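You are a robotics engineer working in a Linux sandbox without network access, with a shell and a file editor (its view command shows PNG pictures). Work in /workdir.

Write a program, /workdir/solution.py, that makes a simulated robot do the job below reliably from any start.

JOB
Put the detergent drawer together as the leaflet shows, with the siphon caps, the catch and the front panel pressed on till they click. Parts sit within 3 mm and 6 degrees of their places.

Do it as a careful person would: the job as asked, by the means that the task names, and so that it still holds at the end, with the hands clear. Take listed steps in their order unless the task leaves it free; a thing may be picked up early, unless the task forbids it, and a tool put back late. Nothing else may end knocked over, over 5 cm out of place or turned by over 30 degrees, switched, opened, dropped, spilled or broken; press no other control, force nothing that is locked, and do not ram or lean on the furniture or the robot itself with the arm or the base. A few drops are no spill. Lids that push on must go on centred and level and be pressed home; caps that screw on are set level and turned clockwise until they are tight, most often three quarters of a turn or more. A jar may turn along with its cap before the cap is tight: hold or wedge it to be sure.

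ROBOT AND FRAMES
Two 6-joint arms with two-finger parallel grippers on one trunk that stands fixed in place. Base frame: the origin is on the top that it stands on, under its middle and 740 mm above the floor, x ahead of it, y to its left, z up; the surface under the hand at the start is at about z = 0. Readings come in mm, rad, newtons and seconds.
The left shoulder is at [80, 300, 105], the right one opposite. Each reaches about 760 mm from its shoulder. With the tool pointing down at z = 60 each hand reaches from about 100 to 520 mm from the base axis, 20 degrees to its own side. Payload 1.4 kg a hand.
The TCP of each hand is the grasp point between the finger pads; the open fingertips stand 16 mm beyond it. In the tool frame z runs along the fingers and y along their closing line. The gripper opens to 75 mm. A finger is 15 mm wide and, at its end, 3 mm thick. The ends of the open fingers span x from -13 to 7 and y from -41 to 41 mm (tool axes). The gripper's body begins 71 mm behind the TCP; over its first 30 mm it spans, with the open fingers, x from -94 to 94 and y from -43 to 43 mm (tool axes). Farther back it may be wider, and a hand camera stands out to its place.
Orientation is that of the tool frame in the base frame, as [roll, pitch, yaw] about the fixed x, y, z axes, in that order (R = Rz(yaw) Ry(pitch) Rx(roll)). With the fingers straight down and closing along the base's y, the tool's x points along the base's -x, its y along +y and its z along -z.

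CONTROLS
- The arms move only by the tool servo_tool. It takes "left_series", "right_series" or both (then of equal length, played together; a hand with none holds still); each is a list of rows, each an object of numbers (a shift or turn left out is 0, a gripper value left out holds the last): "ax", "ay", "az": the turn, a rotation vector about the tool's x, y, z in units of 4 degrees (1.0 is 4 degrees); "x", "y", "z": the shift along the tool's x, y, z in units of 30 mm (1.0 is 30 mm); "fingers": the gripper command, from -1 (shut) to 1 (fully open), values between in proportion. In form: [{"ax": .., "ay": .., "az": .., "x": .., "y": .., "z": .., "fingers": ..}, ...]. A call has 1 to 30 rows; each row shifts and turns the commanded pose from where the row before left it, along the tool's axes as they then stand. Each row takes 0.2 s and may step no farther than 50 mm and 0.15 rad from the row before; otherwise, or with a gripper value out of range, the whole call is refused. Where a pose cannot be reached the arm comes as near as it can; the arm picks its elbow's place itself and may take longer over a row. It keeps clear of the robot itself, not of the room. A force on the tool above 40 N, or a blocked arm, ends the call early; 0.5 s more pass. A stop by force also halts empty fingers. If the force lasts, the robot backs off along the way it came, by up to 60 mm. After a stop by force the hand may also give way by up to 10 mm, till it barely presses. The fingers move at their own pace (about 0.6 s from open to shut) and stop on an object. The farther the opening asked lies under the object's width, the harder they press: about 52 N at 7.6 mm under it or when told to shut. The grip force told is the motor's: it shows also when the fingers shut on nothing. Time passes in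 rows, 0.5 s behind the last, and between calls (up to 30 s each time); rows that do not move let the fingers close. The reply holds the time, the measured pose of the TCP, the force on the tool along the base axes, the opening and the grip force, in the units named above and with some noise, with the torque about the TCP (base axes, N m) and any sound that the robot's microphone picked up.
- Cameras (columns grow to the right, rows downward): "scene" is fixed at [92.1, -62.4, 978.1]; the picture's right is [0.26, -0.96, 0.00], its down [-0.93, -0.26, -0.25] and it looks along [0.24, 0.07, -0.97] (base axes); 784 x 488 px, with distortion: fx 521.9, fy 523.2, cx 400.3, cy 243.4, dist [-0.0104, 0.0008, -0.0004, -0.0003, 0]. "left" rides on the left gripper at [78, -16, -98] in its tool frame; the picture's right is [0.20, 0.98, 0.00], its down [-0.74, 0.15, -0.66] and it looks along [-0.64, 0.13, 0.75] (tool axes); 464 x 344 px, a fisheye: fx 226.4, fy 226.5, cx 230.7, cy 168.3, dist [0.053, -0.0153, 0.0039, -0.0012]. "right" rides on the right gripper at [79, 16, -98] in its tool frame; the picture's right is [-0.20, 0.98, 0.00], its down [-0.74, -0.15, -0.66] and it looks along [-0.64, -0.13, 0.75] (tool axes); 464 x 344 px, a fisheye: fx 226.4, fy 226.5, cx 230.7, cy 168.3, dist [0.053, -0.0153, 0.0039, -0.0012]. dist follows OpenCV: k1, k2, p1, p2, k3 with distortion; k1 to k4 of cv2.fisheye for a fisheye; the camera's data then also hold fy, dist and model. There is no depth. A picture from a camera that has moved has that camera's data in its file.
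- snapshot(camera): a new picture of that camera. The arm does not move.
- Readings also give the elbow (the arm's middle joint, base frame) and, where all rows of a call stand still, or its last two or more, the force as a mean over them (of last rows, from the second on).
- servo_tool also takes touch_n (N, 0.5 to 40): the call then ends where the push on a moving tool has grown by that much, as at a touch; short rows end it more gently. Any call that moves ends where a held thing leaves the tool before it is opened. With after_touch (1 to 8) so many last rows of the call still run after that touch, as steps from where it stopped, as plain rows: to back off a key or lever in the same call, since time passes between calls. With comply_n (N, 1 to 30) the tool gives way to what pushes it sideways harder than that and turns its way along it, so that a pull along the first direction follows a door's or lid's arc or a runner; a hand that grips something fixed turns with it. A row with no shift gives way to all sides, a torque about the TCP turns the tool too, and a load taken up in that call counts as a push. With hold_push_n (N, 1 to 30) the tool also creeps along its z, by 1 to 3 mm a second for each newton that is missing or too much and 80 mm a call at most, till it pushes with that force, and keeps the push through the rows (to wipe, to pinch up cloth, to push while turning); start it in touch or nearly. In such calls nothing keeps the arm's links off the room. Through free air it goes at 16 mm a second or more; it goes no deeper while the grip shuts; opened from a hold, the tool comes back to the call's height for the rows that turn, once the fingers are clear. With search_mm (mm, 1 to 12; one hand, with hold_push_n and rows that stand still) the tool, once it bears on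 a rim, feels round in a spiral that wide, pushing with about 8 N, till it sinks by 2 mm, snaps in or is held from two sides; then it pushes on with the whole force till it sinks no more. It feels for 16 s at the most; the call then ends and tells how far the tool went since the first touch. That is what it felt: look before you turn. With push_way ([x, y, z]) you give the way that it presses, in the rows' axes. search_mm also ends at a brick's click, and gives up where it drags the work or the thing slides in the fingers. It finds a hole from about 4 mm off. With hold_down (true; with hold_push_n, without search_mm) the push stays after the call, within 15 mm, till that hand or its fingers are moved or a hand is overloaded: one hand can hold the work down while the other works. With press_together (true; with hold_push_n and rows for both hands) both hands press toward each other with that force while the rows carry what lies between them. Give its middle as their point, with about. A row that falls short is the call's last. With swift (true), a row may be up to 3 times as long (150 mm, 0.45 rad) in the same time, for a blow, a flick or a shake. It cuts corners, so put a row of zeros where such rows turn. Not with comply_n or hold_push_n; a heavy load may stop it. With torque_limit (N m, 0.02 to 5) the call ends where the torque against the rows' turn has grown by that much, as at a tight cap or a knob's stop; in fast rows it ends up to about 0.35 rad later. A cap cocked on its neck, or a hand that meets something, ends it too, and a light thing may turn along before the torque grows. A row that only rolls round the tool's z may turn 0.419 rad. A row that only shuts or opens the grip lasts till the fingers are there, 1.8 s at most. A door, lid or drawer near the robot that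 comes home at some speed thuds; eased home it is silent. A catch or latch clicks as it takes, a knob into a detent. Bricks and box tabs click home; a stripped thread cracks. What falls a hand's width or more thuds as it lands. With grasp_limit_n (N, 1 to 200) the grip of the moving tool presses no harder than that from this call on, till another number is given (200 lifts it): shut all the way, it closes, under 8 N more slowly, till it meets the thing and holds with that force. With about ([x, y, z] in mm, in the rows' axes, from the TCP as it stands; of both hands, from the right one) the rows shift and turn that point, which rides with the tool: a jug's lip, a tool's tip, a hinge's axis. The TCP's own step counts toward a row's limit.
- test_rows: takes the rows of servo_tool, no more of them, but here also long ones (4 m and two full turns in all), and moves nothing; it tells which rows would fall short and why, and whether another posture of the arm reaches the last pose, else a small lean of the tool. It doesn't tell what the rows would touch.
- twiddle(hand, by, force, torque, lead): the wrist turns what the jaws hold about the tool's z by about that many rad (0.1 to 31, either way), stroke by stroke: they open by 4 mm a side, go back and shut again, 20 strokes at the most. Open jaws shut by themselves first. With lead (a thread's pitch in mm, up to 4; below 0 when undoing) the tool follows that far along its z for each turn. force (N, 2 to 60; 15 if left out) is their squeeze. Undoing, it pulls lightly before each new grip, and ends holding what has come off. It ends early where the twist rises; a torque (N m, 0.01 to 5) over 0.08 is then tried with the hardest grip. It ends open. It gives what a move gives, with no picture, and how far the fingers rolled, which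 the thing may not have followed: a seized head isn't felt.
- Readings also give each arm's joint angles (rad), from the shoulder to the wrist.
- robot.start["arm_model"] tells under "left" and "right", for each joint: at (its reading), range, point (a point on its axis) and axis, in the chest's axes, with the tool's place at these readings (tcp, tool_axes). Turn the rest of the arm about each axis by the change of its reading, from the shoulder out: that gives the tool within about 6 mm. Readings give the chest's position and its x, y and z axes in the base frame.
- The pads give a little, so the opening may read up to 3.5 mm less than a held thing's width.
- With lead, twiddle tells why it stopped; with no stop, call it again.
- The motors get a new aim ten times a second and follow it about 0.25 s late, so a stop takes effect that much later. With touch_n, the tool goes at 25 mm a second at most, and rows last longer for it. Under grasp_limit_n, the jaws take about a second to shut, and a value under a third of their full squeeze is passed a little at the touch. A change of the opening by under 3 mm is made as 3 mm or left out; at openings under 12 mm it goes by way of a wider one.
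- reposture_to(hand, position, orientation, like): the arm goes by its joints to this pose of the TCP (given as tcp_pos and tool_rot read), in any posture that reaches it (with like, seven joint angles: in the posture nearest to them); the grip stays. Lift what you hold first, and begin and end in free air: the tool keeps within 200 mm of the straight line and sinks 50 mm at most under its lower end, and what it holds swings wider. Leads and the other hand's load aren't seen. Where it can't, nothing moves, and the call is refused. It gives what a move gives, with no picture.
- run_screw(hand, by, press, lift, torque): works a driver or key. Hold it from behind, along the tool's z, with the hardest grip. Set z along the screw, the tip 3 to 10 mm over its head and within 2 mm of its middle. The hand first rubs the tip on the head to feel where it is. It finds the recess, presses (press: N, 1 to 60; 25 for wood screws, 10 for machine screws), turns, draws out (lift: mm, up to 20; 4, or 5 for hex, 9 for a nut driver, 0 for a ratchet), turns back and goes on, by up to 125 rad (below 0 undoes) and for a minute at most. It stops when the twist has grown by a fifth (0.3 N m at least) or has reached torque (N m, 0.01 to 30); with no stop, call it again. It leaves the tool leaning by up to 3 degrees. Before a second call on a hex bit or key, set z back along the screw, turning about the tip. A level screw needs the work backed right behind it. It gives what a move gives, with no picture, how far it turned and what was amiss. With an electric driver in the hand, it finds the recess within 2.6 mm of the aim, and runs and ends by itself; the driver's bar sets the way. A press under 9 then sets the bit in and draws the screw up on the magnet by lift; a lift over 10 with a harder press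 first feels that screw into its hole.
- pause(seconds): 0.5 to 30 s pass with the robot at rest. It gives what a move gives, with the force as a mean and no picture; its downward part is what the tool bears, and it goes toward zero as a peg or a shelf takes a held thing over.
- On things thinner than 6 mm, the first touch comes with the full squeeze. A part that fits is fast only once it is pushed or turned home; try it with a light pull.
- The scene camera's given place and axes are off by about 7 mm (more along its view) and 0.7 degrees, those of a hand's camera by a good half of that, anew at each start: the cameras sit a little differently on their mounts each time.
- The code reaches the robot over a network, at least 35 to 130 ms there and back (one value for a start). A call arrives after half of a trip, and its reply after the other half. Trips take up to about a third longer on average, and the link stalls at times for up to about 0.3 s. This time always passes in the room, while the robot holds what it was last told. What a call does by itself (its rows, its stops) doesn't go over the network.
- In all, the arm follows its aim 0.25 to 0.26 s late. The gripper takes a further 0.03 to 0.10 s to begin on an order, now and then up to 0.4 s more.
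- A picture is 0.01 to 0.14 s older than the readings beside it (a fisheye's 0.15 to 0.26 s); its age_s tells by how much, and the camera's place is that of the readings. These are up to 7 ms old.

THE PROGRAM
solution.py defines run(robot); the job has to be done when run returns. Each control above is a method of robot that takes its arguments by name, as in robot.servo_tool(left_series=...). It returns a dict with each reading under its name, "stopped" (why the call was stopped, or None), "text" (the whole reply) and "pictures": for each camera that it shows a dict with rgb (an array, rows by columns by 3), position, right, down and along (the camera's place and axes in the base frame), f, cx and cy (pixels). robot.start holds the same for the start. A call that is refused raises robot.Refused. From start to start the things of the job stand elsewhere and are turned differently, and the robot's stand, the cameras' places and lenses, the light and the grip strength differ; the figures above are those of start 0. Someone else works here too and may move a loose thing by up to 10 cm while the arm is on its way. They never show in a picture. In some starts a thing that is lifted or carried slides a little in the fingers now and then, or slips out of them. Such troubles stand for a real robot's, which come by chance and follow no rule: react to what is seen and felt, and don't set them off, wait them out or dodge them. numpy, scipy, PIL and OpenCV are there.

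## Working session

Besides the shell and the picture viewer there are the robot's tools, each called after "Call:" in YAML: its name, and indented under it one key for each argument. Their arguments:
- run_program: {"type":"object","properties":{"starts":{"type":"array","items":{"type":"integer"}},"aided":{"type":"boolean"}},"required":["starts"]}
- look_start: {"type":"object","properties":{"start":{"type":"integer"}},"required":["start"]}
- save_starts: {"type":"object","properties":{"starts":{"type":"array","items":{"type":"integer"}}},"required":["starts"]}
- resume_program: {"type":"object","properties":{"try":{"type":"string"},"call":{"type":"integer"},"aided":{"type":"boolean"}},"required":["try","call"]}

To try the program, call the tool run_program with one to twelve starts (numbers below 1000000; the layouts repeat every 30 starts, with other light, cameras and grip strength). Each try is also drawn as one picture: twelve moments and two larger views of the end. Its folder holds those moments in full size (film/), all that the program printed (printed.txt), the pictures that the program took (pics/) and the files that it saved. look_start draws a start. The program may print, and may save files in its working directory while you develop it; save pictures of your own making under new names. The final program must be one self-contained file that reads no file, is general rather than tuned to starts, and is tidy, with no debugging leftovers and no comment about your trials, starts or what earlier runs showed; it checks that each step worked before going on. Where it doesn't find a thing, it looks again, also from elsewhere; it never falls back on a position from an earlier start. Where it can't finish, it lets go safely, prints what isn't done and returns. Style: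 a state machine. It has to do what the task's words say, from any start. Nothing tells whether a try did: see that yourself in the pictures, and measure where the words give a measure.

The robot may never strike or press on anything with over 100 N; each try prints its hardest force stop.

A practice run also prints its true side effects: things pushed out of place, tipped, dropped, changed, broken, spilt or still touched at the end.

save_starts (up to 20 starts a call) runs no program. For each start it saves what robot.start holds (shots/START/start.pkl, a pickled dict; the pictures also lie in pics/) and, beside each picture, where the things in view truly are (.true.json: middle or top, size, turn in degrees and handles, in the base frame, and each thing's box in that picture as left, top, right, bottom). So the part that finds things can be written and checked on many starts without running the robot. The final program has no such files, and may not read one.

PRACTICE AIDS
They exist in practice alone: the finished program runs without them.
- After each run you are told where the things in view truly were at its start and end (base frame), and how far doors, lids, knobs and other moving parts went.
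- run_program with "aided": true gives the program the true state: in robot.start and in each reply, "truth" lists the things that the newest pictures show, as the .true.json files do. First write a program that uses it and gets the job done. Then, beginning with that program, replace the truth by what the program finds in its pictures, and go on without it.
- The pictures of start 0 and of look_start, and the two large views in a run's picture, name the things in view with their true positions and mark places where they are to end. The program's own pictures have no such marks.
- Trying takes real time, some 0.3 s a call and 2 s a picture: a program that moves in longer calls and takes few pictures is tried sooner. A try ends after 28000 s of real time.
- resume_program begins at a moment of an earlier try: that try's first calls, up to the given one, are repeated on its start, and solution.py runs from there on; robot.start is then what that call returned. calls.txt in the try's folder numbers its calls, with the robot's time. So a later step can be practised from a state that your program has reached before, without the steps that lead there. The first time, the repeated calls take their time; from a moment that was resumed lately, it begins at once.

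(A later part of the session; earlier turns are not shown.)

```bash
cd /workdir; ls -la . src dev runs | head -120; wc -l src/*
```

```text
.:
total 56
drwxr-xr-x  9 agent agent  4096 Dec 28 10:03 .
drwxr-xr-x 22 root  root   4096 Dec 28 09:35 ..
drwxr-xr-x  2 agent agent  4096 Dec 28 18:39 dev
drwxr-xr-x  2 agent agent  4096 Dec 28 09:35 pics
drwxr-xr-x 16 agent agent  4096 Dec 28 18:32 runs
drwxr-xr-x 32 agent agent  4096 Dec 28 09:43 shots
-rw-r--r--  1 agent agent 17494 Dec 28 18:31 solution.py
drwxr-xr-x  2 agent agent  4096 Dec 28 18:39 src
drwxr-xr-x  3 agent agent  4096 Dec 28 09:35 start0
drwxr-xr-x  2 agent agent  4096 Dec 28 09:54 view

dev:
total 176
drwxr-xr-x 2 agent agent 4096 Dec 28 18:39 .
drwxr-xr-x 9 agent agent 4096 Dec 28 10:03 ..
-rw-r--r-- 1 agent agent 1912 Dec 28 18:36 a1.py
-rw-r--r-- 1 agent agent 2095 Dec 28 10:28 c1.py
-rw-r--r-- 1 agent agent 1234 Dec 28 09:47 cam.py
-rw-r--r-- 1 agent agent 1107 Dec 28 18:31 dry.py
-rw-r--r-- 1 agent agent 1747 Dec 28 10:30 f1.py
-rw-r--r-- 1 agent agent 1245 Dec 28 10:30 f2.py
-rw-r--r-- 1 agent agent 2106 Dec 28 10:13 fing.py
-rw-r--r-- 1 agent agent  834 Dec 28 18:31 guard.py
-rw-r--r-- 1 agent agent 1387 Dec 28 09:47 kin.py
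-rw-r--r-- 1 agent agent  602 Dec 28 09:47 leaf.py
-rw-r--r-- 1 agent agent 1428 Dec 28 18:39 lib.py
-rw-r--r-- 1 agent agent  629 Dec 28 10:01 m1.py
-rw-r--r-- 1 agent agent 2056 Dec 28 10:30 models.py
-rw-r--r-- 1 agent agent  798 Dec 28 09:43 mont.py
-rw-r--r-- 1 agent agent  852 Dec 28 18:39 p1.py
-rw-r--r-- 1 agent agent 2230 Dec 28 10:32 s1.py
-rw-r--r-- 1 agent agent  862 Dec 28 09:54 sheet.py
-rw-r--r-- 1 agent agent  514 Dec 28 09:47 t1.py
-rw-r--r-- 1 agent agent 2254 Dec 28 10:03 t2.pkl
-rw-r--r-- 1 agent agent  637 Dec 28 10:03 t2.py
-rw-r--r-- 1 agent agent 1340 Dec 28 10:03 t3.py
-rw-r--r-- 1 agent agent  892 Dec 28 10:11 t4.py
-rw-r--r-- 1 agent agent  898 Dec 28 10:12 t5.py
-rw-r--r-- 1 agent agent 3531 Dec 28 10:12 t6.py
-rw-r--r-- 1 agent agent 8545 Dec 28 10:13 t7.pkl
-rw-r--r-- 1 agent agent 1531 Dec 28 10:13 t7.py
-rw-r--r-- 1 agent agent  951 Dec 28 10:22 t8.py
-rw-r--r-- 1 agent agent 7369 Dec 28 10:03 trk.py
-rw-r--r-- 1 agent agent  514 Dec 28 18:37 v1.py
-rw-r--r-- 1 agent agent 2555 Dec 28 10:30 vis.py
-rw-r--r-- 1 agent agent  724 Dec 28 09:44 x1.py
-rw-r--r-- 1 agent agent 2244 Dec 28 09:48 x2.py
-rw-r--r-- 1 agent agent 1129 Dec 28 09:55 x3.py
-rw-r--r-- 1 agent agent 1920 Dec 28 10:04 x4.py
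-rw-r--r-- 1 agent agent 1306 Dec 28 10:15 x5.py
-rw-r--r-- 1 agent agent 1745 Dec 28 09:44 xlib.py
-rw-r--r-- 1 agent agent 1324 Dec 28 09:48 xlib2.py
-rw-r--r-- 1 agent agent  746 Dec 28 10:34 y1.py
-rw-r--r-- 1 agent agent 1955 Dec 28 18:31 y2.py

runs:
total 64
drwxr-xr-x 16 agent agent 4096 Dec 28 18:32 .
drwxr-xr-x  9 agent agent 4096 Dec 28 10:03 ..
drwxr-xr-x  3 agent agent 4096 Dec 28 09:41 002_start1
drwxr-xr-x  4 agent agent 4096 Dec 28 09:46 004_start17
drwxr-xr-x  4 agent agent 4096 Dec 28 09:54 005_start17
drwxr-xr-x  4 agent agent 4096 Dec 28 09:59 006_start25
drwxr-xr-x  4 agent agent 4096 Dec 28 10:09 007_start27
drwxr-xr-x  4 agent agent 4096 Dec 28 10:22 008_start1
drwxr-xr-x  4 agent agent 4096 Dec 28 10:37 009_start30
drwxr-xr-x  4 agent agent 4096 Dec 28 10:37 009_start37
drwxr-xr-x  4 agent agent 4096 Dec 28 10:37 009_start38
drwxr-xr-x  4 agent agent 4096 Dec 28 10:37 009_start43
drwxr-xr-x  4 agent agent 4096 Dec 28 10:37 010_start30
drwxr-xr-x  4 agent agent 4096 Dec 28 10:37 010_start60
drwxr-xr-x  4 agent agent 4096 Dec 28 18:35 011_start30
drwxr-xr-x  4 agent agent 4096 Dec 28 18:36 011_start60

src:
total 72
drwxr-xr-x 2 agent agent  4096 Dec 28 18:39 .
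drwxr-xr-x 9 agent agent  4096 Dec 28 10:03 ..
-rw-r--r-- 1 agent agent  4839 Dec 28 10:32 a_geom.py
-rw-r--r-- 1 agent agent  6092 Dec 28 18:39 b_arm.py
-rw-r--r-- 1 agent agent  4367 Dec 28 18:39 c_parts.py
-rw-r--r-- 1 agent agent 13429 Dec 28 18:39 d_vision.py
-rw-r--r-- 1 agent agent  4059 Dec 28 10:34 e_motion.py
-rw-r--r-- 1 agent agent 16425 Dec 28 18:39 f_belief.py
  149 src/a_geom.py
  144 src/b_arm.py
   82 src/c_parts.py
  250 src/d_vision.py
   93 src/e_motion.py
  331 src/f_belief.py
 1049 total
```

```bash
cd /workdir; cat src/a_geom.py src/b_arm.py src/c_parts.py
```

```text
import functools
import itertools

import cv2
import numpy as np
from scipy.spatial import ConvexHull
from scipy.spatial.transform import Rotation

# ---------------------------------------------------------------- geometry

EX, EY, EZ = np.eye(3)
DEG = np.pi / 180


def unit(v):
    v = np.asarray(v, float)
    return v / (np.linalg.norm(v, axis=-1, keepdims=True) + 1e-12)


def turn(vector):
    """Rotation matrix of a rotation vector."""
    return cv2.Rodrigues(np.asarray(vector, float))[0]


def turn_of(matrix):
    """Rotation vector of a rotation matrix."""
    return Rotation.from_matrix(matrix).as_rotvec()


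def pose(R=None, p=(0, 0, 0)):
    T = np.eye(4)
    if R is not None:
        T[:3, :3] = R
    T[:3, 3] = p
    return T


def inv(T):
    return pose(T[:3, :3].T, -T[:3, :3].T @ T[:3, 3])


def apply(T, points):
    return np.asarray(points) @ T[:3, :3].T + T[:3, 3]


def nudge(v):
    """Pose of a six-vector: shift in mm, then turn in rad."""
    return pose(turn(v[3:]), v[:3])


def offset(T):
    """Six-vector of a pose."""
    return np.r_[T[:3, 3], turn_of(T[:3, :3])]


def shifted(T, shift):
    return pose(T[:3, :3], T[:3, 3] + shift)


def skew(v):
    return np.array([[0, -v[2], v[1]], [v[2], 0, -v[0]], [-v[1], v[0], 0]])


def adjoint(T):
    """Carries six-vectors from a pose's own axes to the frame that it is given in."""
    R = T[:3, :3]
    return np.block([[R, skew(T[:3, 3]) @ R], [np.zeros((3, 3)), R]])


def spread(mm, degrees):
    """Covariance of a six-vector."""
    return np.diag(np.r_[np.ones(3) * mm, np.ones(3) * degrees * DEG] ** 2)


def about(axis, degrees):
    return turn(np.asarray(axis) * degrees * DEG)


class Solid:
    """Convex hull of points, with its face planes and its edges."""

    def __init__(self, points):
        points = np.asarray(points, float)
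        hull = ConvexHull(points)
        self.corners = points[hull.vertices]
        self.planes = np.unique(hull.equations.round(5), axis=0)
        self.edges = []
        for i, neighbours in enumerate(hull.neighbors):
            for k, j in enumerate(neighbours):
                first, second = hull.equations[i, :3], hull.equations[j, :3]
                if i < j and first @ second < 0.9999:
                    a, b = points[np.delete(hull.simplices[i], k)]
                    self.edges.append((a, b, first, second))

    def distance(self, points):
        """Signed distance to the surface; a little too small off the corners."""
        return (points @ self.planes[:, :3].T + self.planes[:, 3]).max(-1)

    def hides(self, eye, points, margin=0.0):
        """Whether the solid, grown by the margin, lies between the eye and each point."""
        height = (self.planes[:, :3] @ eye + self.planes[:, 3] - margin)[:, None]
        rate = self.planes[:, :3] @ (points - eye).T + 1e-9
        t = -height / rate
        enter = np.where(rate < 0, t, 0).max(0)
        leave = np.where(rate >= 0, t, 1).min(0)
        return np.maximum(enter, 0) < np.minimum(leave, 1)


def box(x0, x1, y0, y1, z0, z1):
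    return Solid(list(itertools.product((x0, x1), (y0, y1), (z0, z1))))


def drum(z0, r0, z1, r1, x=0.0):
    angles = np.arange(24) * np.pi / 12
    return Solid([(x + r * np.cos(a), r * np.sin(a), z) for z, r in ((z0, r0), (z1, r1)) for a in angles])


class Shape:
    """Union of solids, with sample points along its creases and rounded sides."""

    def __init__(self, solids, step=2.5):
        self.solids = solids
        self.corners = np.vstack([s.corners for s in solids])
        self.hull = Solid(self.corners)
        self.low, self.high = self.corners.min(0), self.corners.max(0)
        self.middle = (self.low + self.high) / 2
        self.radius = np.linalg.norm(self.high - self.low) / 2
        rows = []
        for solid in solids:
            for a, b, first, second in solid.edges:
                count = max(1, round(np.linalg.norm(b - a) / step))
                rows += [(a + (b - a) * (i + 0.5) / count, (b - a) / count, first, second) for i in range(count)]
        point, along, first, second = np.array(rows).transpose(1, 0, 2)
        sharp = (first * second).sum(1) < 0.8
        apart, outward = unit(first - second), unit(first + second)
        bare = np.all([self.distance(point + 0.1 * v) > 0.002 for v in (outward, apart, -apart)], axis=0)
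        self.point, self.along, self.first, self.second, self.sharp = (
            a[bare] for a in (point, along, first, second, sharp))

    def distance(self, points):
        return np.min([s.distance(points) for s in self.solids], axis=0)

    def hides(self, eye, points, margin=0.0):
        hidden = self.hull.hides(eye, points, margin)
        if hidden.any():
            hidden[hidden] = np.any([s.hides(eye, points[hidden], margin) for s in self.solids], axis=0)
        return hidden


# ---------------------------------------------------------------- the arms

HANDS = ("left", "right")
SIDE = {"left": 1, "right": -1}
LOWEST = np.array([-2.58, -1.536, 0.035, -1.536, 0.035, -2.059])
HIGHEST = np.array([3.02, 2.059, 3.054, 1.536, 3.107, 2.059])
SHOULDER, UPPER_ARM, WRIST = 20.0, 264.0, 74.0
FOREARM = np.array([-60.0, 0, 245])
TOOL = np.array([44.5, 0, 165.7])
PARKED = np.array([0, -0.35, 1.25, 1.25, 1.57, 0])


def foot(hand):
    return np.array([60.0, 300 * SIDE[hand], 105])


def rolls(axis, angles):
    """Rotation matrices about one coordinate axis."""
    i, j = (axis + 1) % 3, (axis + 2) % 3
    R = np.zeros(np.shape(angles) + (3, 3))
    R[..., axis, axis] = 1
    R[..., i, i] = R[..., j, j] = np.cos(angles)
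    R[..., j, i] = np.sin(angles)
    R[..., i, j] = -R[..., j, i]
    return R


def chain(hand, q):
    """Tool poses for joint angles, with the places of shoulder, elbow, forearm's end and wrist."""
    s = SIDE[hand]
    R = rolls(2, -s * q[..., 0])
    places = [foot(hand) + R[..., 0] * SHOULDER]
    for j, link in ((1, UPPER_ARM * EZ), (2, FOREARM), (3, WRIST * EZ)):
        R = R @ rolls(1, q[..., j])
        places.append(places[-1] + R @ link)
    T = np.zeros(q.shape[:-1] + (4, 4))
    T[..., :3, :3] = R @ rolls(0, -s * (q[..., 4] - np.pi / 2)) @ rolls(2, -s * q[..., 5])
    T[..., :3, 3] = places[-1] + T[..., :3, :3] @ TOOL
    T[..., 3, 3] = 1
    return T, places


def forward(hand, q):
    return chain(hand, q)[0]


def inverse(hand, T):
    """Joint angles for tool poses; out of range where a pose is too far."""
    s = SIDE[hand]
    wrist = T[..., :3, 3] - T[..., :3, :3] @ TOOL - foot(hand)
    bearing = np.arctan2(wrist[..., 1], wrist[..., 0])
    M = rolls(2, -bearing) @ T[..., :3, :3]
    pitch = np.arctan2(M[..., 0, 2], M[..., 2, 2]) % (2 * np.pi)
    out = np.hypot(wrist[..., 0], wrist[..., 1]) - SHOULDER - WRIST * np.sin(pitch)
    up = wrist[..., 2] - WRIST * np.cos(pitch)
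    lower = np.linalg.norm(FOREARM)
    cosine = (out ** 2 + up ** 2 - UPPER_ARM ** 2 - lower ** 2) / (2 * UPPER_ARM * lower)
    bend = np.arccos(np.clip(cosine, -1, 1))
    shoulder = np.arctan2(out, up) - np.arctan2(lower * np.sin(bend), UPPER_ARM + lower * np.cos(bend))
    elbow = np.where(cosine < 0.97, bend + np.arctan2(-FOREARM[0], FOREARM[2]), -1)
    return np.stack([-s * bearing, shoulder, elbow, pitch - shoulder - elbow,
                     np.pi / 2 + s * np.arcsin(np.clip(M[..., 1, 2], -1, 1)),
                     -s * np.arctan2(M[..., 1, 0], M[..., 1, 1])], -1)


def leeway(q):
    """How far the joints are from their stops."""
    return np.minimum(q - LOWEST, HIGHEST - q).min(-1)


def jacobian(hand, q):
    """Motion of the tool, in its own axes, for each joint."""
    back = inv(forward(hand, q))
    return np.array([offset(back @ T) for T in forward(hand, q + 1e-5 * np.eye(6))]).T / 1e-5


def drawn_mount(hand):
    """The hand camera in the tool frame, as built."""
    s = SIDE[hand]
    left, _, right = np.linalg.svd([[0.203 * s, -0.7386, -0.643], [0.9792, 0.153 * s, 0.1334 * s], [0, -0.6566, 0.7542]])
    return pose(left @ right, [78.6, -16.3 * s, -98.1])


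# Corners of one finger: x, distance from its gripping face, z.
FINGER_END = np.array([(6.5, 0, 16), (-5.4, 0, 16), (6.5, 2.4, 16), (-5.4, 2.4, 16), (-19, 0, 0), (-19, 2.4, 0),
                       (6.5, 0, -11.4), (6.5, 7.2, -11.4), (-26.9, 0, -11.4), (-26.9, 3.9, -11.4)])
FINGER_MIDDLE = np.vstack([FINGER_END[-4:], [(-48, 0, -42), (-48, 8, -42), (6.5, 19, -40), (6.5, 0, -40)]])
FINGER_ROOT = np.array([(-48, 0, -42), (-48, 8, -42), (6.5, 19, -40), (6.5, 0, -40),
                        (6.5, 0, -71), (6.5, 23, -71), (-94, 0, -71), (-94, 16, -71)])


def finger_solids(corners, width):
    return [Solid((corners + EY * width / 2) * [1, side, 1]) for side in (-1, 1)]


@functools.lru_cache(None)
def gripper(width):
    body = [box(-88, 7, -45, 45, -96, -69), drum(-166, 30, -96, 30, -TOOL[0])]
    return Shape([s for part in (FINGER_END, FINGER_MIDDLE, FINGER_ROOT) for s in finger_solids(part, width)] + body, 50)


@functools.lru_cache(None)
def finger_ends(width):
    return Shape(finger_solids(FINGER_END, width) + finger_solids(FINGER_MIDDLE, width), 2)


def along_edges(solids, step):
    return np.vstack([np.linspace(a, b, int(np.linalg.norm(b - a) / step) + 2) for s in solids for a, b, _, _ in s.edges])


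def thinned(points, step):
    return points[np.unique((points / step).round(), axis=0, return_index=True)[1]]


def tip_points(width):
    """Points on the fingers' ends, which may come close to things."""
    corners = [(6.5, 0, 16), (-5.4, 0, 16), (0.5, 0, 16), (6.5, 0, 8), (-12, 0, 8), (6.5, 0, 0), (-19, 0, 0),
               (6.5, 0, -11), (-27, 0, -11), (6.5, 0, -21), (-34, 0, -21)]
    thickness = [2.4, 2.4, 2.4, 3.8, 2.4, 5.2, 2.4, 7.2, 4, 11.3, 5.3]
    one = np.vstack([corners, corners + np.outer(thickness, EY)]) + EY * width / 2
    return np.vstack([one, one * [1, -1, 1]])


def body_points(hand, width):
    """Points on the rest of the gripper and on its camera."""
    one = np.vstack([FINGER_ROOT, [(-71, 0, -56), (-71, 12, -56), (-21, 14, -41), (-44, 20, -71), (6.5, 15, -30), (-41, 6, -31)]])
    one = one + EY * width / 2
    plate = list(itertools.product((-88, -57, -25, 7), (-45, -15, 15, 45), (-96, -71)))
    camera = drawn_mount(hand)[:3, 3] + list(itertools.product((-14, 18), (-16, 16), (-20, 14)))
    stalk = np.linspace((0, 0, -105), drawn_mount(hand)[:3, 3] - 7 * EZ, 4)
    return np.vstack([one, one * [1, -1, 1], plate, camera, stalk])


def arm_balls(hand, q):
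    """Middles of balls, BALL in radius, that cover the arm from its shoulder to the gripper's body."""
    T, (shoulder, elbow, forearm, wrist) = chain(hand, q)
    links = [(shoulder, elbow, 5), (elbow, forearm, 5), (forearm, wrist, 2), (wrist, wrist + 55 * T[..., :3, 2], 2)]
    motor = wrist + 60 * np.cross(rolls(2, -SIDE[hand] * q[..., 0])[..., 1], unit(forearm - wrist))
    return np.stack([a + (b - a) * (i + 1) / n for a, b, n in links for i in range(n)] + [motor], -2)


BALL = 42.0


# ---------------------------------------------------------------- the parts

# Hue in degrees and strength of each colour; white things have none.
PINK, YELLOW, GREEN, BLUE, ORANGE, BROWN = (-16, 0.27), (48.5, 0.68), (137, 0.33), (-146, 0.6), (26.5, 0.82), (31, 0.4)
RIM = 46.0
FLOOR = 3.0
UPRIGHT = np.eye(3)
HALF_TURN = (0, 180)
ANY_TURN = tuple(range(0, 360, 15))


def drawer_shape():
    walls = [(-72, 72, -120, -116.6), (-65, 65, -116.6, -100.5), (-65, -62.5, -100.5, 120), (62.5, 65, -100.5, 120),
             (-62.5, 62.5, 117.5, 120), (3.5, 10.5, -100.5, 117.5), (10.5, 62.5, -22.5, -4.3), (10.5, 62.5, 57.7, 65.9),
             (-62.5, 3.5, -52.5, -49.4), (-62.5, -55.5, -100.5, -52.5), (-3.5, 3.5, -100.5, -52.5)]
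    socket = [(23.1, 25.6, 73.8, 110.5), (47.3, 49.9, 73.8, 110.5), (25.6, 47.3, 73.8, 76.4), (25.6, 47.3, 108, 110.5)]
    guides = [(x, x + 5, y, y + 2.55) for x in (-62.5, -1.5) for y in (-0.3, 7.9, 59.9, 68.2)]
    return Shape([box(*w, 0, RIM) for w in walls + socket + guides] + [box(-62.5, 62.5, -100.5, 117.5, 0, FLOOR)])


def panel_shape():
    hooks = [box(s * x0, s * x1, y0, 10.3, 0, 45.6) for s in (-1, 1) for x0, x1, y0 in ((72.8, 77.7, 0), (66.4, 72.8, 5.6))]
    return Shape([box(-84.8, 84.8, -18.2, 0, 0, 71.7), box(-59.6, 59.6, 0, 5.1, 46.3, 51.4)] + hooks)


def cup_shape(half, stem):
    x, y = 22.25, half - 2.75
    walls = [(-25, -x, -half, half), (x, 25, -half, half), (-x, x, -half, -y), (-x, x, y, half)]
    solids = [box(*w, 0, 55.8) for w in walls] + [box(-x, x, -y, y, 0, 2.5)]
    return Shape(solids + ([drum(2.5, 4.05, 44.4, 4.05), drum(44.4, 4.05, 46, 2.6)] if stem else []))


def leaflet_shape():
    return Shape([Solid([(x, y, z) for x in (-210, 210) for y, z in ((0, 0), (141, 265), (142, 264), (1, 0))])], 8)


class Kind:
    """A sort of thing. Its frame has its origin under its middle as it stands upright.

    rests: how it may lie on the table; turns: turns about its z that leave it the same;
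    pinches: places to grip it, as closing axis, width, and points for the pads' middles;
    enough: how much of it a picture has to show.
    """

    def __init__(self, shape, colour, rests=(UPRIGHT,), turns=(0,), pinches=(), enough=0.8):
        self.shape, self.colour, self.pinches, self.enough = shape, colour, pinches, enough
        self.lumps = [thinned(along_edges([s], 30), 4) for s in (shape.solids if colour == BLUE else [shape.hull])]
        self.turns = [pose(about(EZ, a)) for a in turns]
        self.rests = [pose(R, np.r_[-(R @ shape.middle)[:2], -(shape.corners @ R[2]).min()]) for R in rests]
        self.surface = thinned(along_edges([shape.hull], 12), 8)


def grid(*values):
    return list(itertools.product(*values))


def cup_kind(half, colour, stem):
    pinches = [(0, 50, grid([0], [0, 12 - half, half - 12], [53, 48, 42, 28]))]
    if half <= 30:
        pinches.append((1, 2 * half, grid([0, -13, 13], [0], [53, 48, 42, 28])))
    return Kind(cup_shape(half, stem), colour, (UPRIGHT, about(EX, 90), about(EY, 90), about(EX, 180)), HALF_TURN, pinches)


DRAWER = Kind(drawer_shape(), None)
LEAFLET = Kind(leaflet_shape(), None, enough=0.3)
STAND = Kind(Shape([box(-38, 38, 3, 22, 0, 20), box(-38, 38, -22, -3, 0, 20), box(-38, 38, -3, 3, 0, 6)]), BROWN, turns=HALF_TURN, enough=0.5)
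PANEL = Kind(panel_shape(), None, (UPRIGHT, about(EX, 90)), (0,),
             [(1, 18.2, grid([0, -20, 20, -40, 40], [-9.1], [59])), (0, 11.3, grid([-72, 72], [10, 12, 14], [26, 36]))])
CATCH = Kind(Shape([box(-10, 10, -15, 15, 0, 27.2)], 1.5), ORANGE, (UPRIGHT, about(EY, 90), about(EX, 90), about(EX, 180)),
             HALF_TURN, [(0, 20, grid([0], [0, -5, 5], [27, 24, 20, 14, 8, 3])), (1, 30, grid([0, -4, 4], [0], [27, 24, 20, 14, 8, 3]))])
GATE = Kind(Shape([box(-32, 32, -1.8, 1.8, 0, 49.6), box(-17.7, 17.7, -5.6, 5.6, 47.5, 61.8)], 2), BLUE,
            (about(EX, 85.3),), HALF_TURN, [(1, 12, grid([0], [0], [56])), (0, 36, grid([0], [0, -4, -8, 4, 8], [58]))])
BASKET = cup_kind(23, GREEN, False)
BLEACH = cup_kind(30, YELLOW, True)
SOFTENER = cup_kind(38, PINK, True)
CAP = Kind(Shape([drum(0, 11.3, 13.5, 8.9), drum(13.5, 8.9, 49, 8.9), drum(49, 14.7, 51.9, 14.7), drum(51.9, 7.7, 67, 7.7)], 2),
           BLUE, (UPRIGHT, about(EX, 85.8)), ANY_TURN, [(0, 16, grid([0], [0], [62, 64, 66]))])

# Where the gate stands in its stand.
SLOT = pose(None, (0, 0, 6))
```

```bash
cd /workdir; cat src/d_vision.py src/e_motion.py
```

```text
# ---------------------------------------------------------------- pictures

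DARK = "dark"
BLOOM = 0.26  # pixels by which a lit face seems to overhang its edge


def blur(image, sigma):
    return cv2.GaussianBlur(image, (0, 0), sigma)


def sample(image, uv, how=cv2.INTER_LINEAR):
    """Values of an image at pixel places; zero outside."""
    flat = uv.astype(np.float32).reshape(uv.shape[0], -1, 2)
    if flat.size == 0:
        return np.zeros(uv.shape[:-1] + image.shape[2:])
    return cv2.remap(image, flat, None, how).reshape(uv.shape[:-1] + image.shape[2:])


class View:
    """A picture with its lens, split into brightness and colour."""

    def __init__(self, picture):
        self.rgb = picture["rgb"]
        self.focal = np.array([picture["f"], picture["fy"]])
        self.centre = np.array([picture["cx"], picture["cy"]])
        self.dist = picture["dist"]
        self.fisheye = picture["model"] == "fisheye"
        left, _, right = np.linalg.svd(np.array([picture["right"], picture["down"], picture["along"]]).T)
        self.told = pose(left @ right, picture["position"])
        image = blur(self.rgb.astype(np.float32), 0.6)
        self.light = image.mean(-1)
        shares = image / np.maximum(self.light, 1)[..., None]
        plain = (self.light > 60) & (self.light < 220) & (np.ptp(shares, axis=-1) < 0.4)
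        self.level = np.median(self.light[plain])
        red, green, blue = (image / np.median(shares[plain], axis=0)).transpose(2, 0, 1)
        self.chroma = blur(np.dstack([red - (green + blue) / 2, (green - blue) * 0.866]), 0.5)
        self.strength = np.linalg.norm(self.chroma, axis=-1) / (self.light + 12)
        self.hue = np.arctan2(self.chroma[..., 1], self.chroma[..., 0]) / DEG
        self.usable = np.zeros(self.light.shape, np.uint8)
        self.usable[3:-3, 3:-3] = 1
        if self.fisheye:
            rows, columns = np.indices(self.light.shape)
            self.usable[np.hypot(columns - self.centre[0], rows - self.centre[1]) > 261] = 0
        self.slopes = {}

    def lens(self, slant):
        """Distance from the picture's middle, in focal lengths, of rays at these angles."""
        d = self.dist
        if self.fisheye:
            t = np.minimum(slant * slant, 2.2)
            return slant * (1 + t * (d[0] + t * (d[1] + t * (d[2] + t * d[3]))))
        radius = np.tan(np.minimum(slant, 1.2))
        t = np.minimum(radius * radius, 2)
        return radius * (1 + t * (d[0] + t * d[1]))

    def project(self, points):
        across = np.hypot(points[..., 0], points[..., 1]) + 1e-9
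        scale = self.lens(np.arctan2(across, points[..., 2])) / across
        return points[..., :2] * scale[..., None] * self.focal + self.centre

    def rays(self, uv):
        flat = (uv - self.centre) / self.focal
        radius = np.linalg.norm(flat, axis=-1, keepdims=True) + 1e-9
        slants = np.linspace(0, 1.2, 400)
        slant = np.interp(radius, self.lens(slants), slants)
        return np.concatenate([flat / radius * np.sin(slant), np.cos(slant)], axis=-1)

    def shows(self, uv):
        return sample(self.usable, uv[:, None], cv2.INTER_NEAREST)[:, 0] > 0

    def share(self, colour):
        """For each pixel, from 0 to 1, how surely it has this colour."""
        if colour is None:
            cream = blur((self.chroma.sum(-1) * 0.7 / (self.light + 12)).astype(np.float32), 1) / 0.08
            white = cream + np.log((self.light + 10) / self.level)
            plain = cv2.erode((self.strength < 0.24).astype(np.uint8), np.ones((3, 3), np.uint8))
            return (np.clip(white - np.percentile(white[self.usable > 0], 35) - 0.2, 0, 1) * plain).astype(np.float32)
        hue, strength = colour
        off = np.abs((self.hue - hue + 180) % 360 - 180)
        width = 11 if 15 < hue < 60 else 24
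        return (np.clip(self.strength / strength * 3.5 - 1.2, 0, 1) * np.clip((width - off) / 4, 0, 1)).astype(np.float32)

    def signals(self, colour):
        """Two images to find edges in: brightness, and what sets this colour off from the rest."""
        if colour in (None, DARK):
            return np.dstack([self.light, -self.light])
        way = np.array([np.cos(colour[0] * DEG), np.sin(colour[0] * DEG)], np.float32)
        return np.dstack([self.light, self.chroma @ way / colour[1] * 0.6]).astype(np.float32)

    def slope(self, colour, sigma):
        """Gradients of both signals after blurring, against the brightness around."""
        if (colour, sigma) not in self.slopes:
            image = blur(self.signals(colour), sigma)
            gradient = np.stack([cv2.Sobel(image, -1, 1, 0), cv2.Sobel(image, -1, 0, 1)], -1) * sigma / 8
            self.slopes[colour, sigma] = (gradient / (image[..., :1, None] + 20)).reshape(*self.light.shape, 4)
        return self.slopes[colour, sigma]


class Outline:
    """The edges of a shape that a camera sees, each with the side that should be the brighter one."""

    def __init__(self, view, shape, colour, T, up, screens=()):
        self.view, self.colour = view, colour
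        eye = inv(T)[:3, 3]
        ray = unit(eye - shape.point)
        facing_first, facing_second = (shape.first * ray).sum(1) > 0, (shape.second * ray).sum(1) > 0
        crease = facing_first & facing_second
        i = np.flatnonzero((facing_first != facing_second) | (crease & shape.sharp))
        i = i[~shape.hides(eye, shape.point[i] + 0.3 * unit(shape.first[i] + shape.second[i]) + 0.3 * ray[i])]
        self.whole = len(i)
        i = i[view.shows(view.project(apply(T, shape.point[i])))]
        for screen, place, margin in screens:
            local = inv(place)
            i = i[~screen.hides(local[:3, 3], apply(local @ T, shape.point[i]), margin)]
        point, first, second, crease = shape.point[i], shape.first[i], shape.second[i], crease[i]
        uv = view.project(apply(T, point))
        along = view.project(apply(T, point + shape.along[i])) - uv
        lit_first = np.where(crease, first @ up > second @ up, facing_first[i])[:, None]
        lit, other = np.where(lit_first, first, second), np.where(lit_first, second, first)
        inward = unit(lit * (lit * other).sum(1)[:, None] - other)
        normal = unit(along)[:, ::-1] * [-1, 1]
        normal *= np.sign(((view.project(apply(T, point + 0.5 * inward)) - uv) * normal).sum(1))[:, None]
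        beside = apply(inv(T), view.rays(uv - 1.5 * normal) * 3000)
        rim = ~crease & ~shape.hides(eye, beside)
        top = (lit @ up > 0.7) & ~(crease & (other @ up > 0.7))
        length = np.linalg.norm(along, axis=1)
        keep = length > 0.25 * np.linalg.norm(shape.along[i], axis=1) * view.focal[0] / np.linalg.norm(eye - point, axis=1)
        keep &= rim | (colour != DARK)
        self.channel = (rim & (colour is not None)).astype(int)[keep]
        self.signed = (top | (rim & (colour is not None)))[keep]
        self.point, self.uv, self.normal, self.rim = point[keep], uv[keep], normal[keep], rim[keep]
        self.weight = np.minimum(length[keep] / 3, 1) * np.where(self.signed, 1, 0.4)
        self.length = length[keep][self.signed].sum()

    def steps(self, reach):
        """Places and clearness of the steps in the picture across each edge."""
        across = np.arange(-reach - 1, reach + 1.01, 0.5)
        along = self.normal[:, ::-1] * [-1, 1]
        places = (self.uv[:, None, None] + across[:, None, None] * self.normal[:, None, None]
                  + np.array([-1.2, 0, 1.2])[:, None] * along[:, None, None])
        profile = sample(self.view.signals(self.colour), places).mean(2)
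        profile = profile[np.arange(len(profile)), :, self.channel] * 120 / self.view.level
        rise = profile[:, 2:] - profile[:, :-2]
        rise = np.where(self.signed[:, None], rise, np.abs(rise))
        before, here, after = rise[:, :-2], rise[:, 1:-1], rise[:, 2:]
        peak = (here >= before) & (here > after) & (here > 2)
        place = across[2:-2] + 0.25 * (before - after) / np.minimum(before - 2 * here + after, -1e-6)
        return np.where(peak, place, 99) + BLOOM * (self.signed & (self.channel == 0))[:, None], np.minimum(here / 10, 1) * peak

    def slopes(self, T):
        """Pixel places of the edges, and how they move across themselves as the shape is nudged."""
        points = apply(T, self.point)
        uv = self.view.project(points)
        shift = np.stack([((self.view.project(points + 0.1 * T[:3, k]) - uv) * self.normal).sum(1) * 10
                          for k in range(3)], 1)
        return uv, np.c_[shift, np.cross(self.point, shift)]


def search(outline, T, cov, pixels):
    """Random search for the pose whose edges lie best on the picture's, within the covariance."""
    rng = np.random.default_rng(0)
    i = np.flatnonzero(outline.signed)
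    i = i[::max(1, len(i) // 150)]
    point = outline.point[i]
    way = np.zeros((len(i), 2, 2))
    way[np.arange(len(i)), outline.channel[i]] = outline.normal[i]
    root = np.linalg.cholesky(cov + 1e-12 * np.eye(6))
    tries = rng.normal(size=(int(np.clip(pixels ** 2 * 12, 200, 3000)), 6)) * 1.2
    tries[0], scale = 0, 1.0
    while True:
        sigma = 3.0 if scale * pixels > 6 else 2.0 if scale * pixels > 2.5 else 1.2
        moves = tries @ root.T
        moved = point @ Rotation.from_rotvec(moves[:, 3:]).as_matrix().transpose(0, 2, 1) + moves[:, None, :3]
        slope = sample(outline.view.slope(outline.colour, sigma), outline.view.project(apply(T, moved)))
        score = np.tanh((slope * way.reshape(-1, 4)).sum(-1) / 0.06).mean(1) - 0.002 * (tries ** 2).sum(1)
        best = tries[np.argsort(-score)[:24]]
        scale *= 0.6
        if scale * pixels < 0.6:
            return T @ nudge(root @ best[0])
        jolts = rng.normal(size=(240, 6)) * scale * rng.uniform(0.2, 1, (240, 1))
        tries = np.vstack([best, best[rng.integers(len(best), size=240)] + jolts])


class Sighting:
    """A shape's pose in a camera's frame, fitted to the picture from a guess with a covariance."""

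    def __init__(self, view, shape, colour, guess, cov, up, screens=()):
        self.pose, self.score, self.length, self.seen = guess, 0.0, 0.0, 0.0
        outline = Outline(view, shape, colour, guess, up, screens)
        if outline.length < 15:
            return
        slopes = outline.slopes(guess)[1]
        pixels = np.sqrt(((slopes @ cov) * slopes).sum(1).mean())
        T = search(outline, guess, cov, pixels) if pixels > 1.2 else guess
        prior = np.linalg.inv(cov + spread(0.01, 0.01))
        for reach in (3.5, 2.5, 2.0):
            outline = Outline(view, shape, colour, T, up, screens)
            if outline.length < 15:
                return
            places, clear = outline.steps(reach)
            rows = np.arange(len(places))
            for sigma in reach * np.array([0.6, 0.4, 0.3, 0.3]):
                uv, slopes = outline.slopes(T)
                gaps = places - ((uv - outline.uv) * outline.normal).sum(1)[:, None]
                likeness = clear * np.exp(-0.5 * (gaps / sigma) ** 2)
                pick = likeness.argmax(1)
                gap, match = gaps[rows, pick], likeness[rows, pick]
                weighted = slopes.T * match * outline.weight / sigma ** 2
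                self.information = weighted @ slopes
                move = np.linalg.solve(self.information + prior, weighted @ gap - prior @ offset(inv(guess) @ T))
                self.pull = weighted @ gap - self.information @ move
                T = T @ nudge(move)
        self.pose, self.outline, self.gap, self.match, self.slopes = T, outline, gap, match, slopes
        self.length, self.seen = outline.length, len(outline.point) / outline.whole
        self.score = np.average(match[outline.signed], weights=outline.weight[outline.signed])


def silhouette(view, kind, T):
    """The pixels that a thing covers, as a mask and the place of the mask's corner."""
    outlines = [view.project(apply(T, points)) for points in kind.lumps]
    corner = np.floor(np.vstack(outlines).min(0)).astype(int) - 8
    size = np.ceil(np.vstack(outlines).max(0)).astype(int) + 8 - corner
    mask = np.zeros(size[::-1], np.uint8)
    for outline in outlines:
        cv2.fillConvexPoly(mask, cv2.convexHull(((outline - corner) * 16).astype(np.int32)), 1, shift=4)
    return mask, corner


def window(image, corner, shape):
    """Part of an image; zero outside."""
    shift = np.float32([[1, 0, -corner[0]], [0, 1, -corner[1]]])
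    return cv2.warpAffine(image, shift, (int(shape[1]), int(shape[0])), flags=cv2.INTER_NEAREST)


def contrast(view, kind, T, share, free, reach):
    """How much better a thing's silhouette has its colour than the ring round it, at the best shift in pixels."""
    mask, corner = silhouette(view, kind, T)
    ring = cv2.dilate(mask, np.ones((9, 9), np.uint8)) - cv2.dilate(mask, np.ones((3, 3), np.uint8))
    shape = np.add(mask.shape, 2 * reach)
    share, free = window(share, corner - reach, shape), window(free, corner - reach, shape)
    means = []
    for part in (mask.astype(np.float32), ring.astype(np.float32)):
        count = cv2.matchTemplate(free, part, cv2.TM_CCORR)
        means.append((cv2.matchTemplate(share * free, part, cv2.TM_CCORR) / (count + 5), count / (part.sum() + 1)))
    (inside, shown), (outside, _) = means
    score = (inside - outside) * np.minimum(shown / kind.enough, 1)
    best = np.unravel_index(score.argmax(), score.shape)
    return score[best], np.array(best[::-1]) - reach


# ---------------------------------------------------------------- moving an arm

SAG = np.array([-1.5, -2.5, 10, -2.5, -1.5, -1.5]) / 1000
PLAY = np.array([7.5, 25.5, 19.5, 12.5, 12.5, 12.5]) / 1000


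def row_between(a, b):
    step = offset(inv(a) @ b) / np.r_[[30] * 3, [4 * DEG] * 3]
    return dict(zip(("x", "y", "z", "ax", "ay", "az"), step.tolist()))


class Drive:
    """Moves an arm along joint paths, leading each joint by the play that its friction gives it."""

    def __init__(self, robot, hand):
        self.robot, self.hand = robot, hand
        self.take(robot.start)
        self.aim = self.q - SAG
        self.way = np.zeros(6)
        self.play = PLAY.copy()
        self.cov = np.array([np.diag([0.02, 0.25 * p]) ** 2 for p in PLAY])
        self.grip = 1.0

    def take(self, reply):
        self.reply = reply
        R = Rotation.from_euler("xyz", reply[self.hand + "_tool_rot"]).as_matrix()
        self.q = inverse(self.hand, pose(R, reply[self.hand + "_tcp_pos"]))
        self.width = reply[self.hand + "_gripper_width"]

    def send(self, rows, **options):
        """Plays rows; tells whether they all ran."""
        for i in range(0, len(rows), 30):
            self.take(self.robot.servo_tool(**{self.hand + "_series": rows[i:i + 30]}, **options))
            if self.reply["stopped"] or "out of reach" in self.reply["text"] or "would meet" in self.reply["text"]:
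                self.forget_aim()
                return False
        return True

    def forget_aim(self):
        self.aim, self.way = self.q - SAG, np.zeros(6)
        self.cov[:, 0, 0] += 0.02 ** 2

    def rows_to(self, aims):
        rows = []
        for aim in aims:
            count = 1
            while True:
                poses = forward(self.hand, np.linspace(self.aim, aim, count + 1))
                steps = np.array([offset(inv(a) @ b) for a, b in zip(poses, poses[1:])])
                excess = max(np.linalg.norm(steps[:, :3], axis=1).max() / 47, np.linalg.norm(steps[:, 3:], axis=1).max() / 0.145)
                if excess <= 1:
                    break
                count = max(count + 1, int(count * excess))
            rows += [row_between(a, b) for a, b in zip(poses, poses[1:])]
            self.aim = aim
        return rows

    def follow(self, path, width=None, free=True, lead=0.0):
        """Goes through joint angles; free tells that nothing will be touched."""
        start, aims = self.q, []
        for before, q in zip([start, *path], path):
            way = np.where(np.abs(q - before) > 0.0006, np.sign(q - before), self.way)
            if not aims and np.abs(q - before).max() < 0.05 and (way != self.way).any():
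                aims.append(before - SAG + way * self.play)
            self.way = way
            aims.append(q - SAG + way * self.play + lead)
        rows = self.rows_to([np.clip(aim, LOWEST + 0.01, HIGHEST - 0.01) for aim in aims]) + [{}]
        if width is not None:
            rows[0]["fingers"] = self.set_grip(width)
        done = self.send(rows)
        if done and free:
            self.learn(np.abs(np.diff([start, *path], axis=0)).sum(0))
        return done

    def learn(self, travel):
        """Corrects the believed aim and the play from where the joints came to rest."""
        for j in np.flatnonzero(travel > 0.004):
            self.cov[j] += np.diag([0.0008 + 0.006 * min(travel.max(), 1), 0.002 * min(travel.max(), 1)]) ** 2
            slope = np.array([1, self.way[j]])
            gain = self.cov[j] @ slope / (slope @ self.cov[j] @ slope + 0.002 ** 2)
            surprise = self.aim[j] + SAG[j] - self.q[j] - self.way[j] * self.play[j]
            self.aim[j] -= gain[0] * surprise
            self.play[j] = np.clip(self.play[j] + gain[1] * surprise, 0.3 * PLAY[j], 2.5 * PLAY[j])
            self.cov[j] -= np.outer(gain, slope @ self.cov[j])

    def set_grip(self, width):
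        self.grip = float(np.clip(width / 37.6 - 1, -1, 1))
        return self.grip

    def fingers(self, width):
        self.send([{"fingers": self.set_grip(width)}, {}])
```

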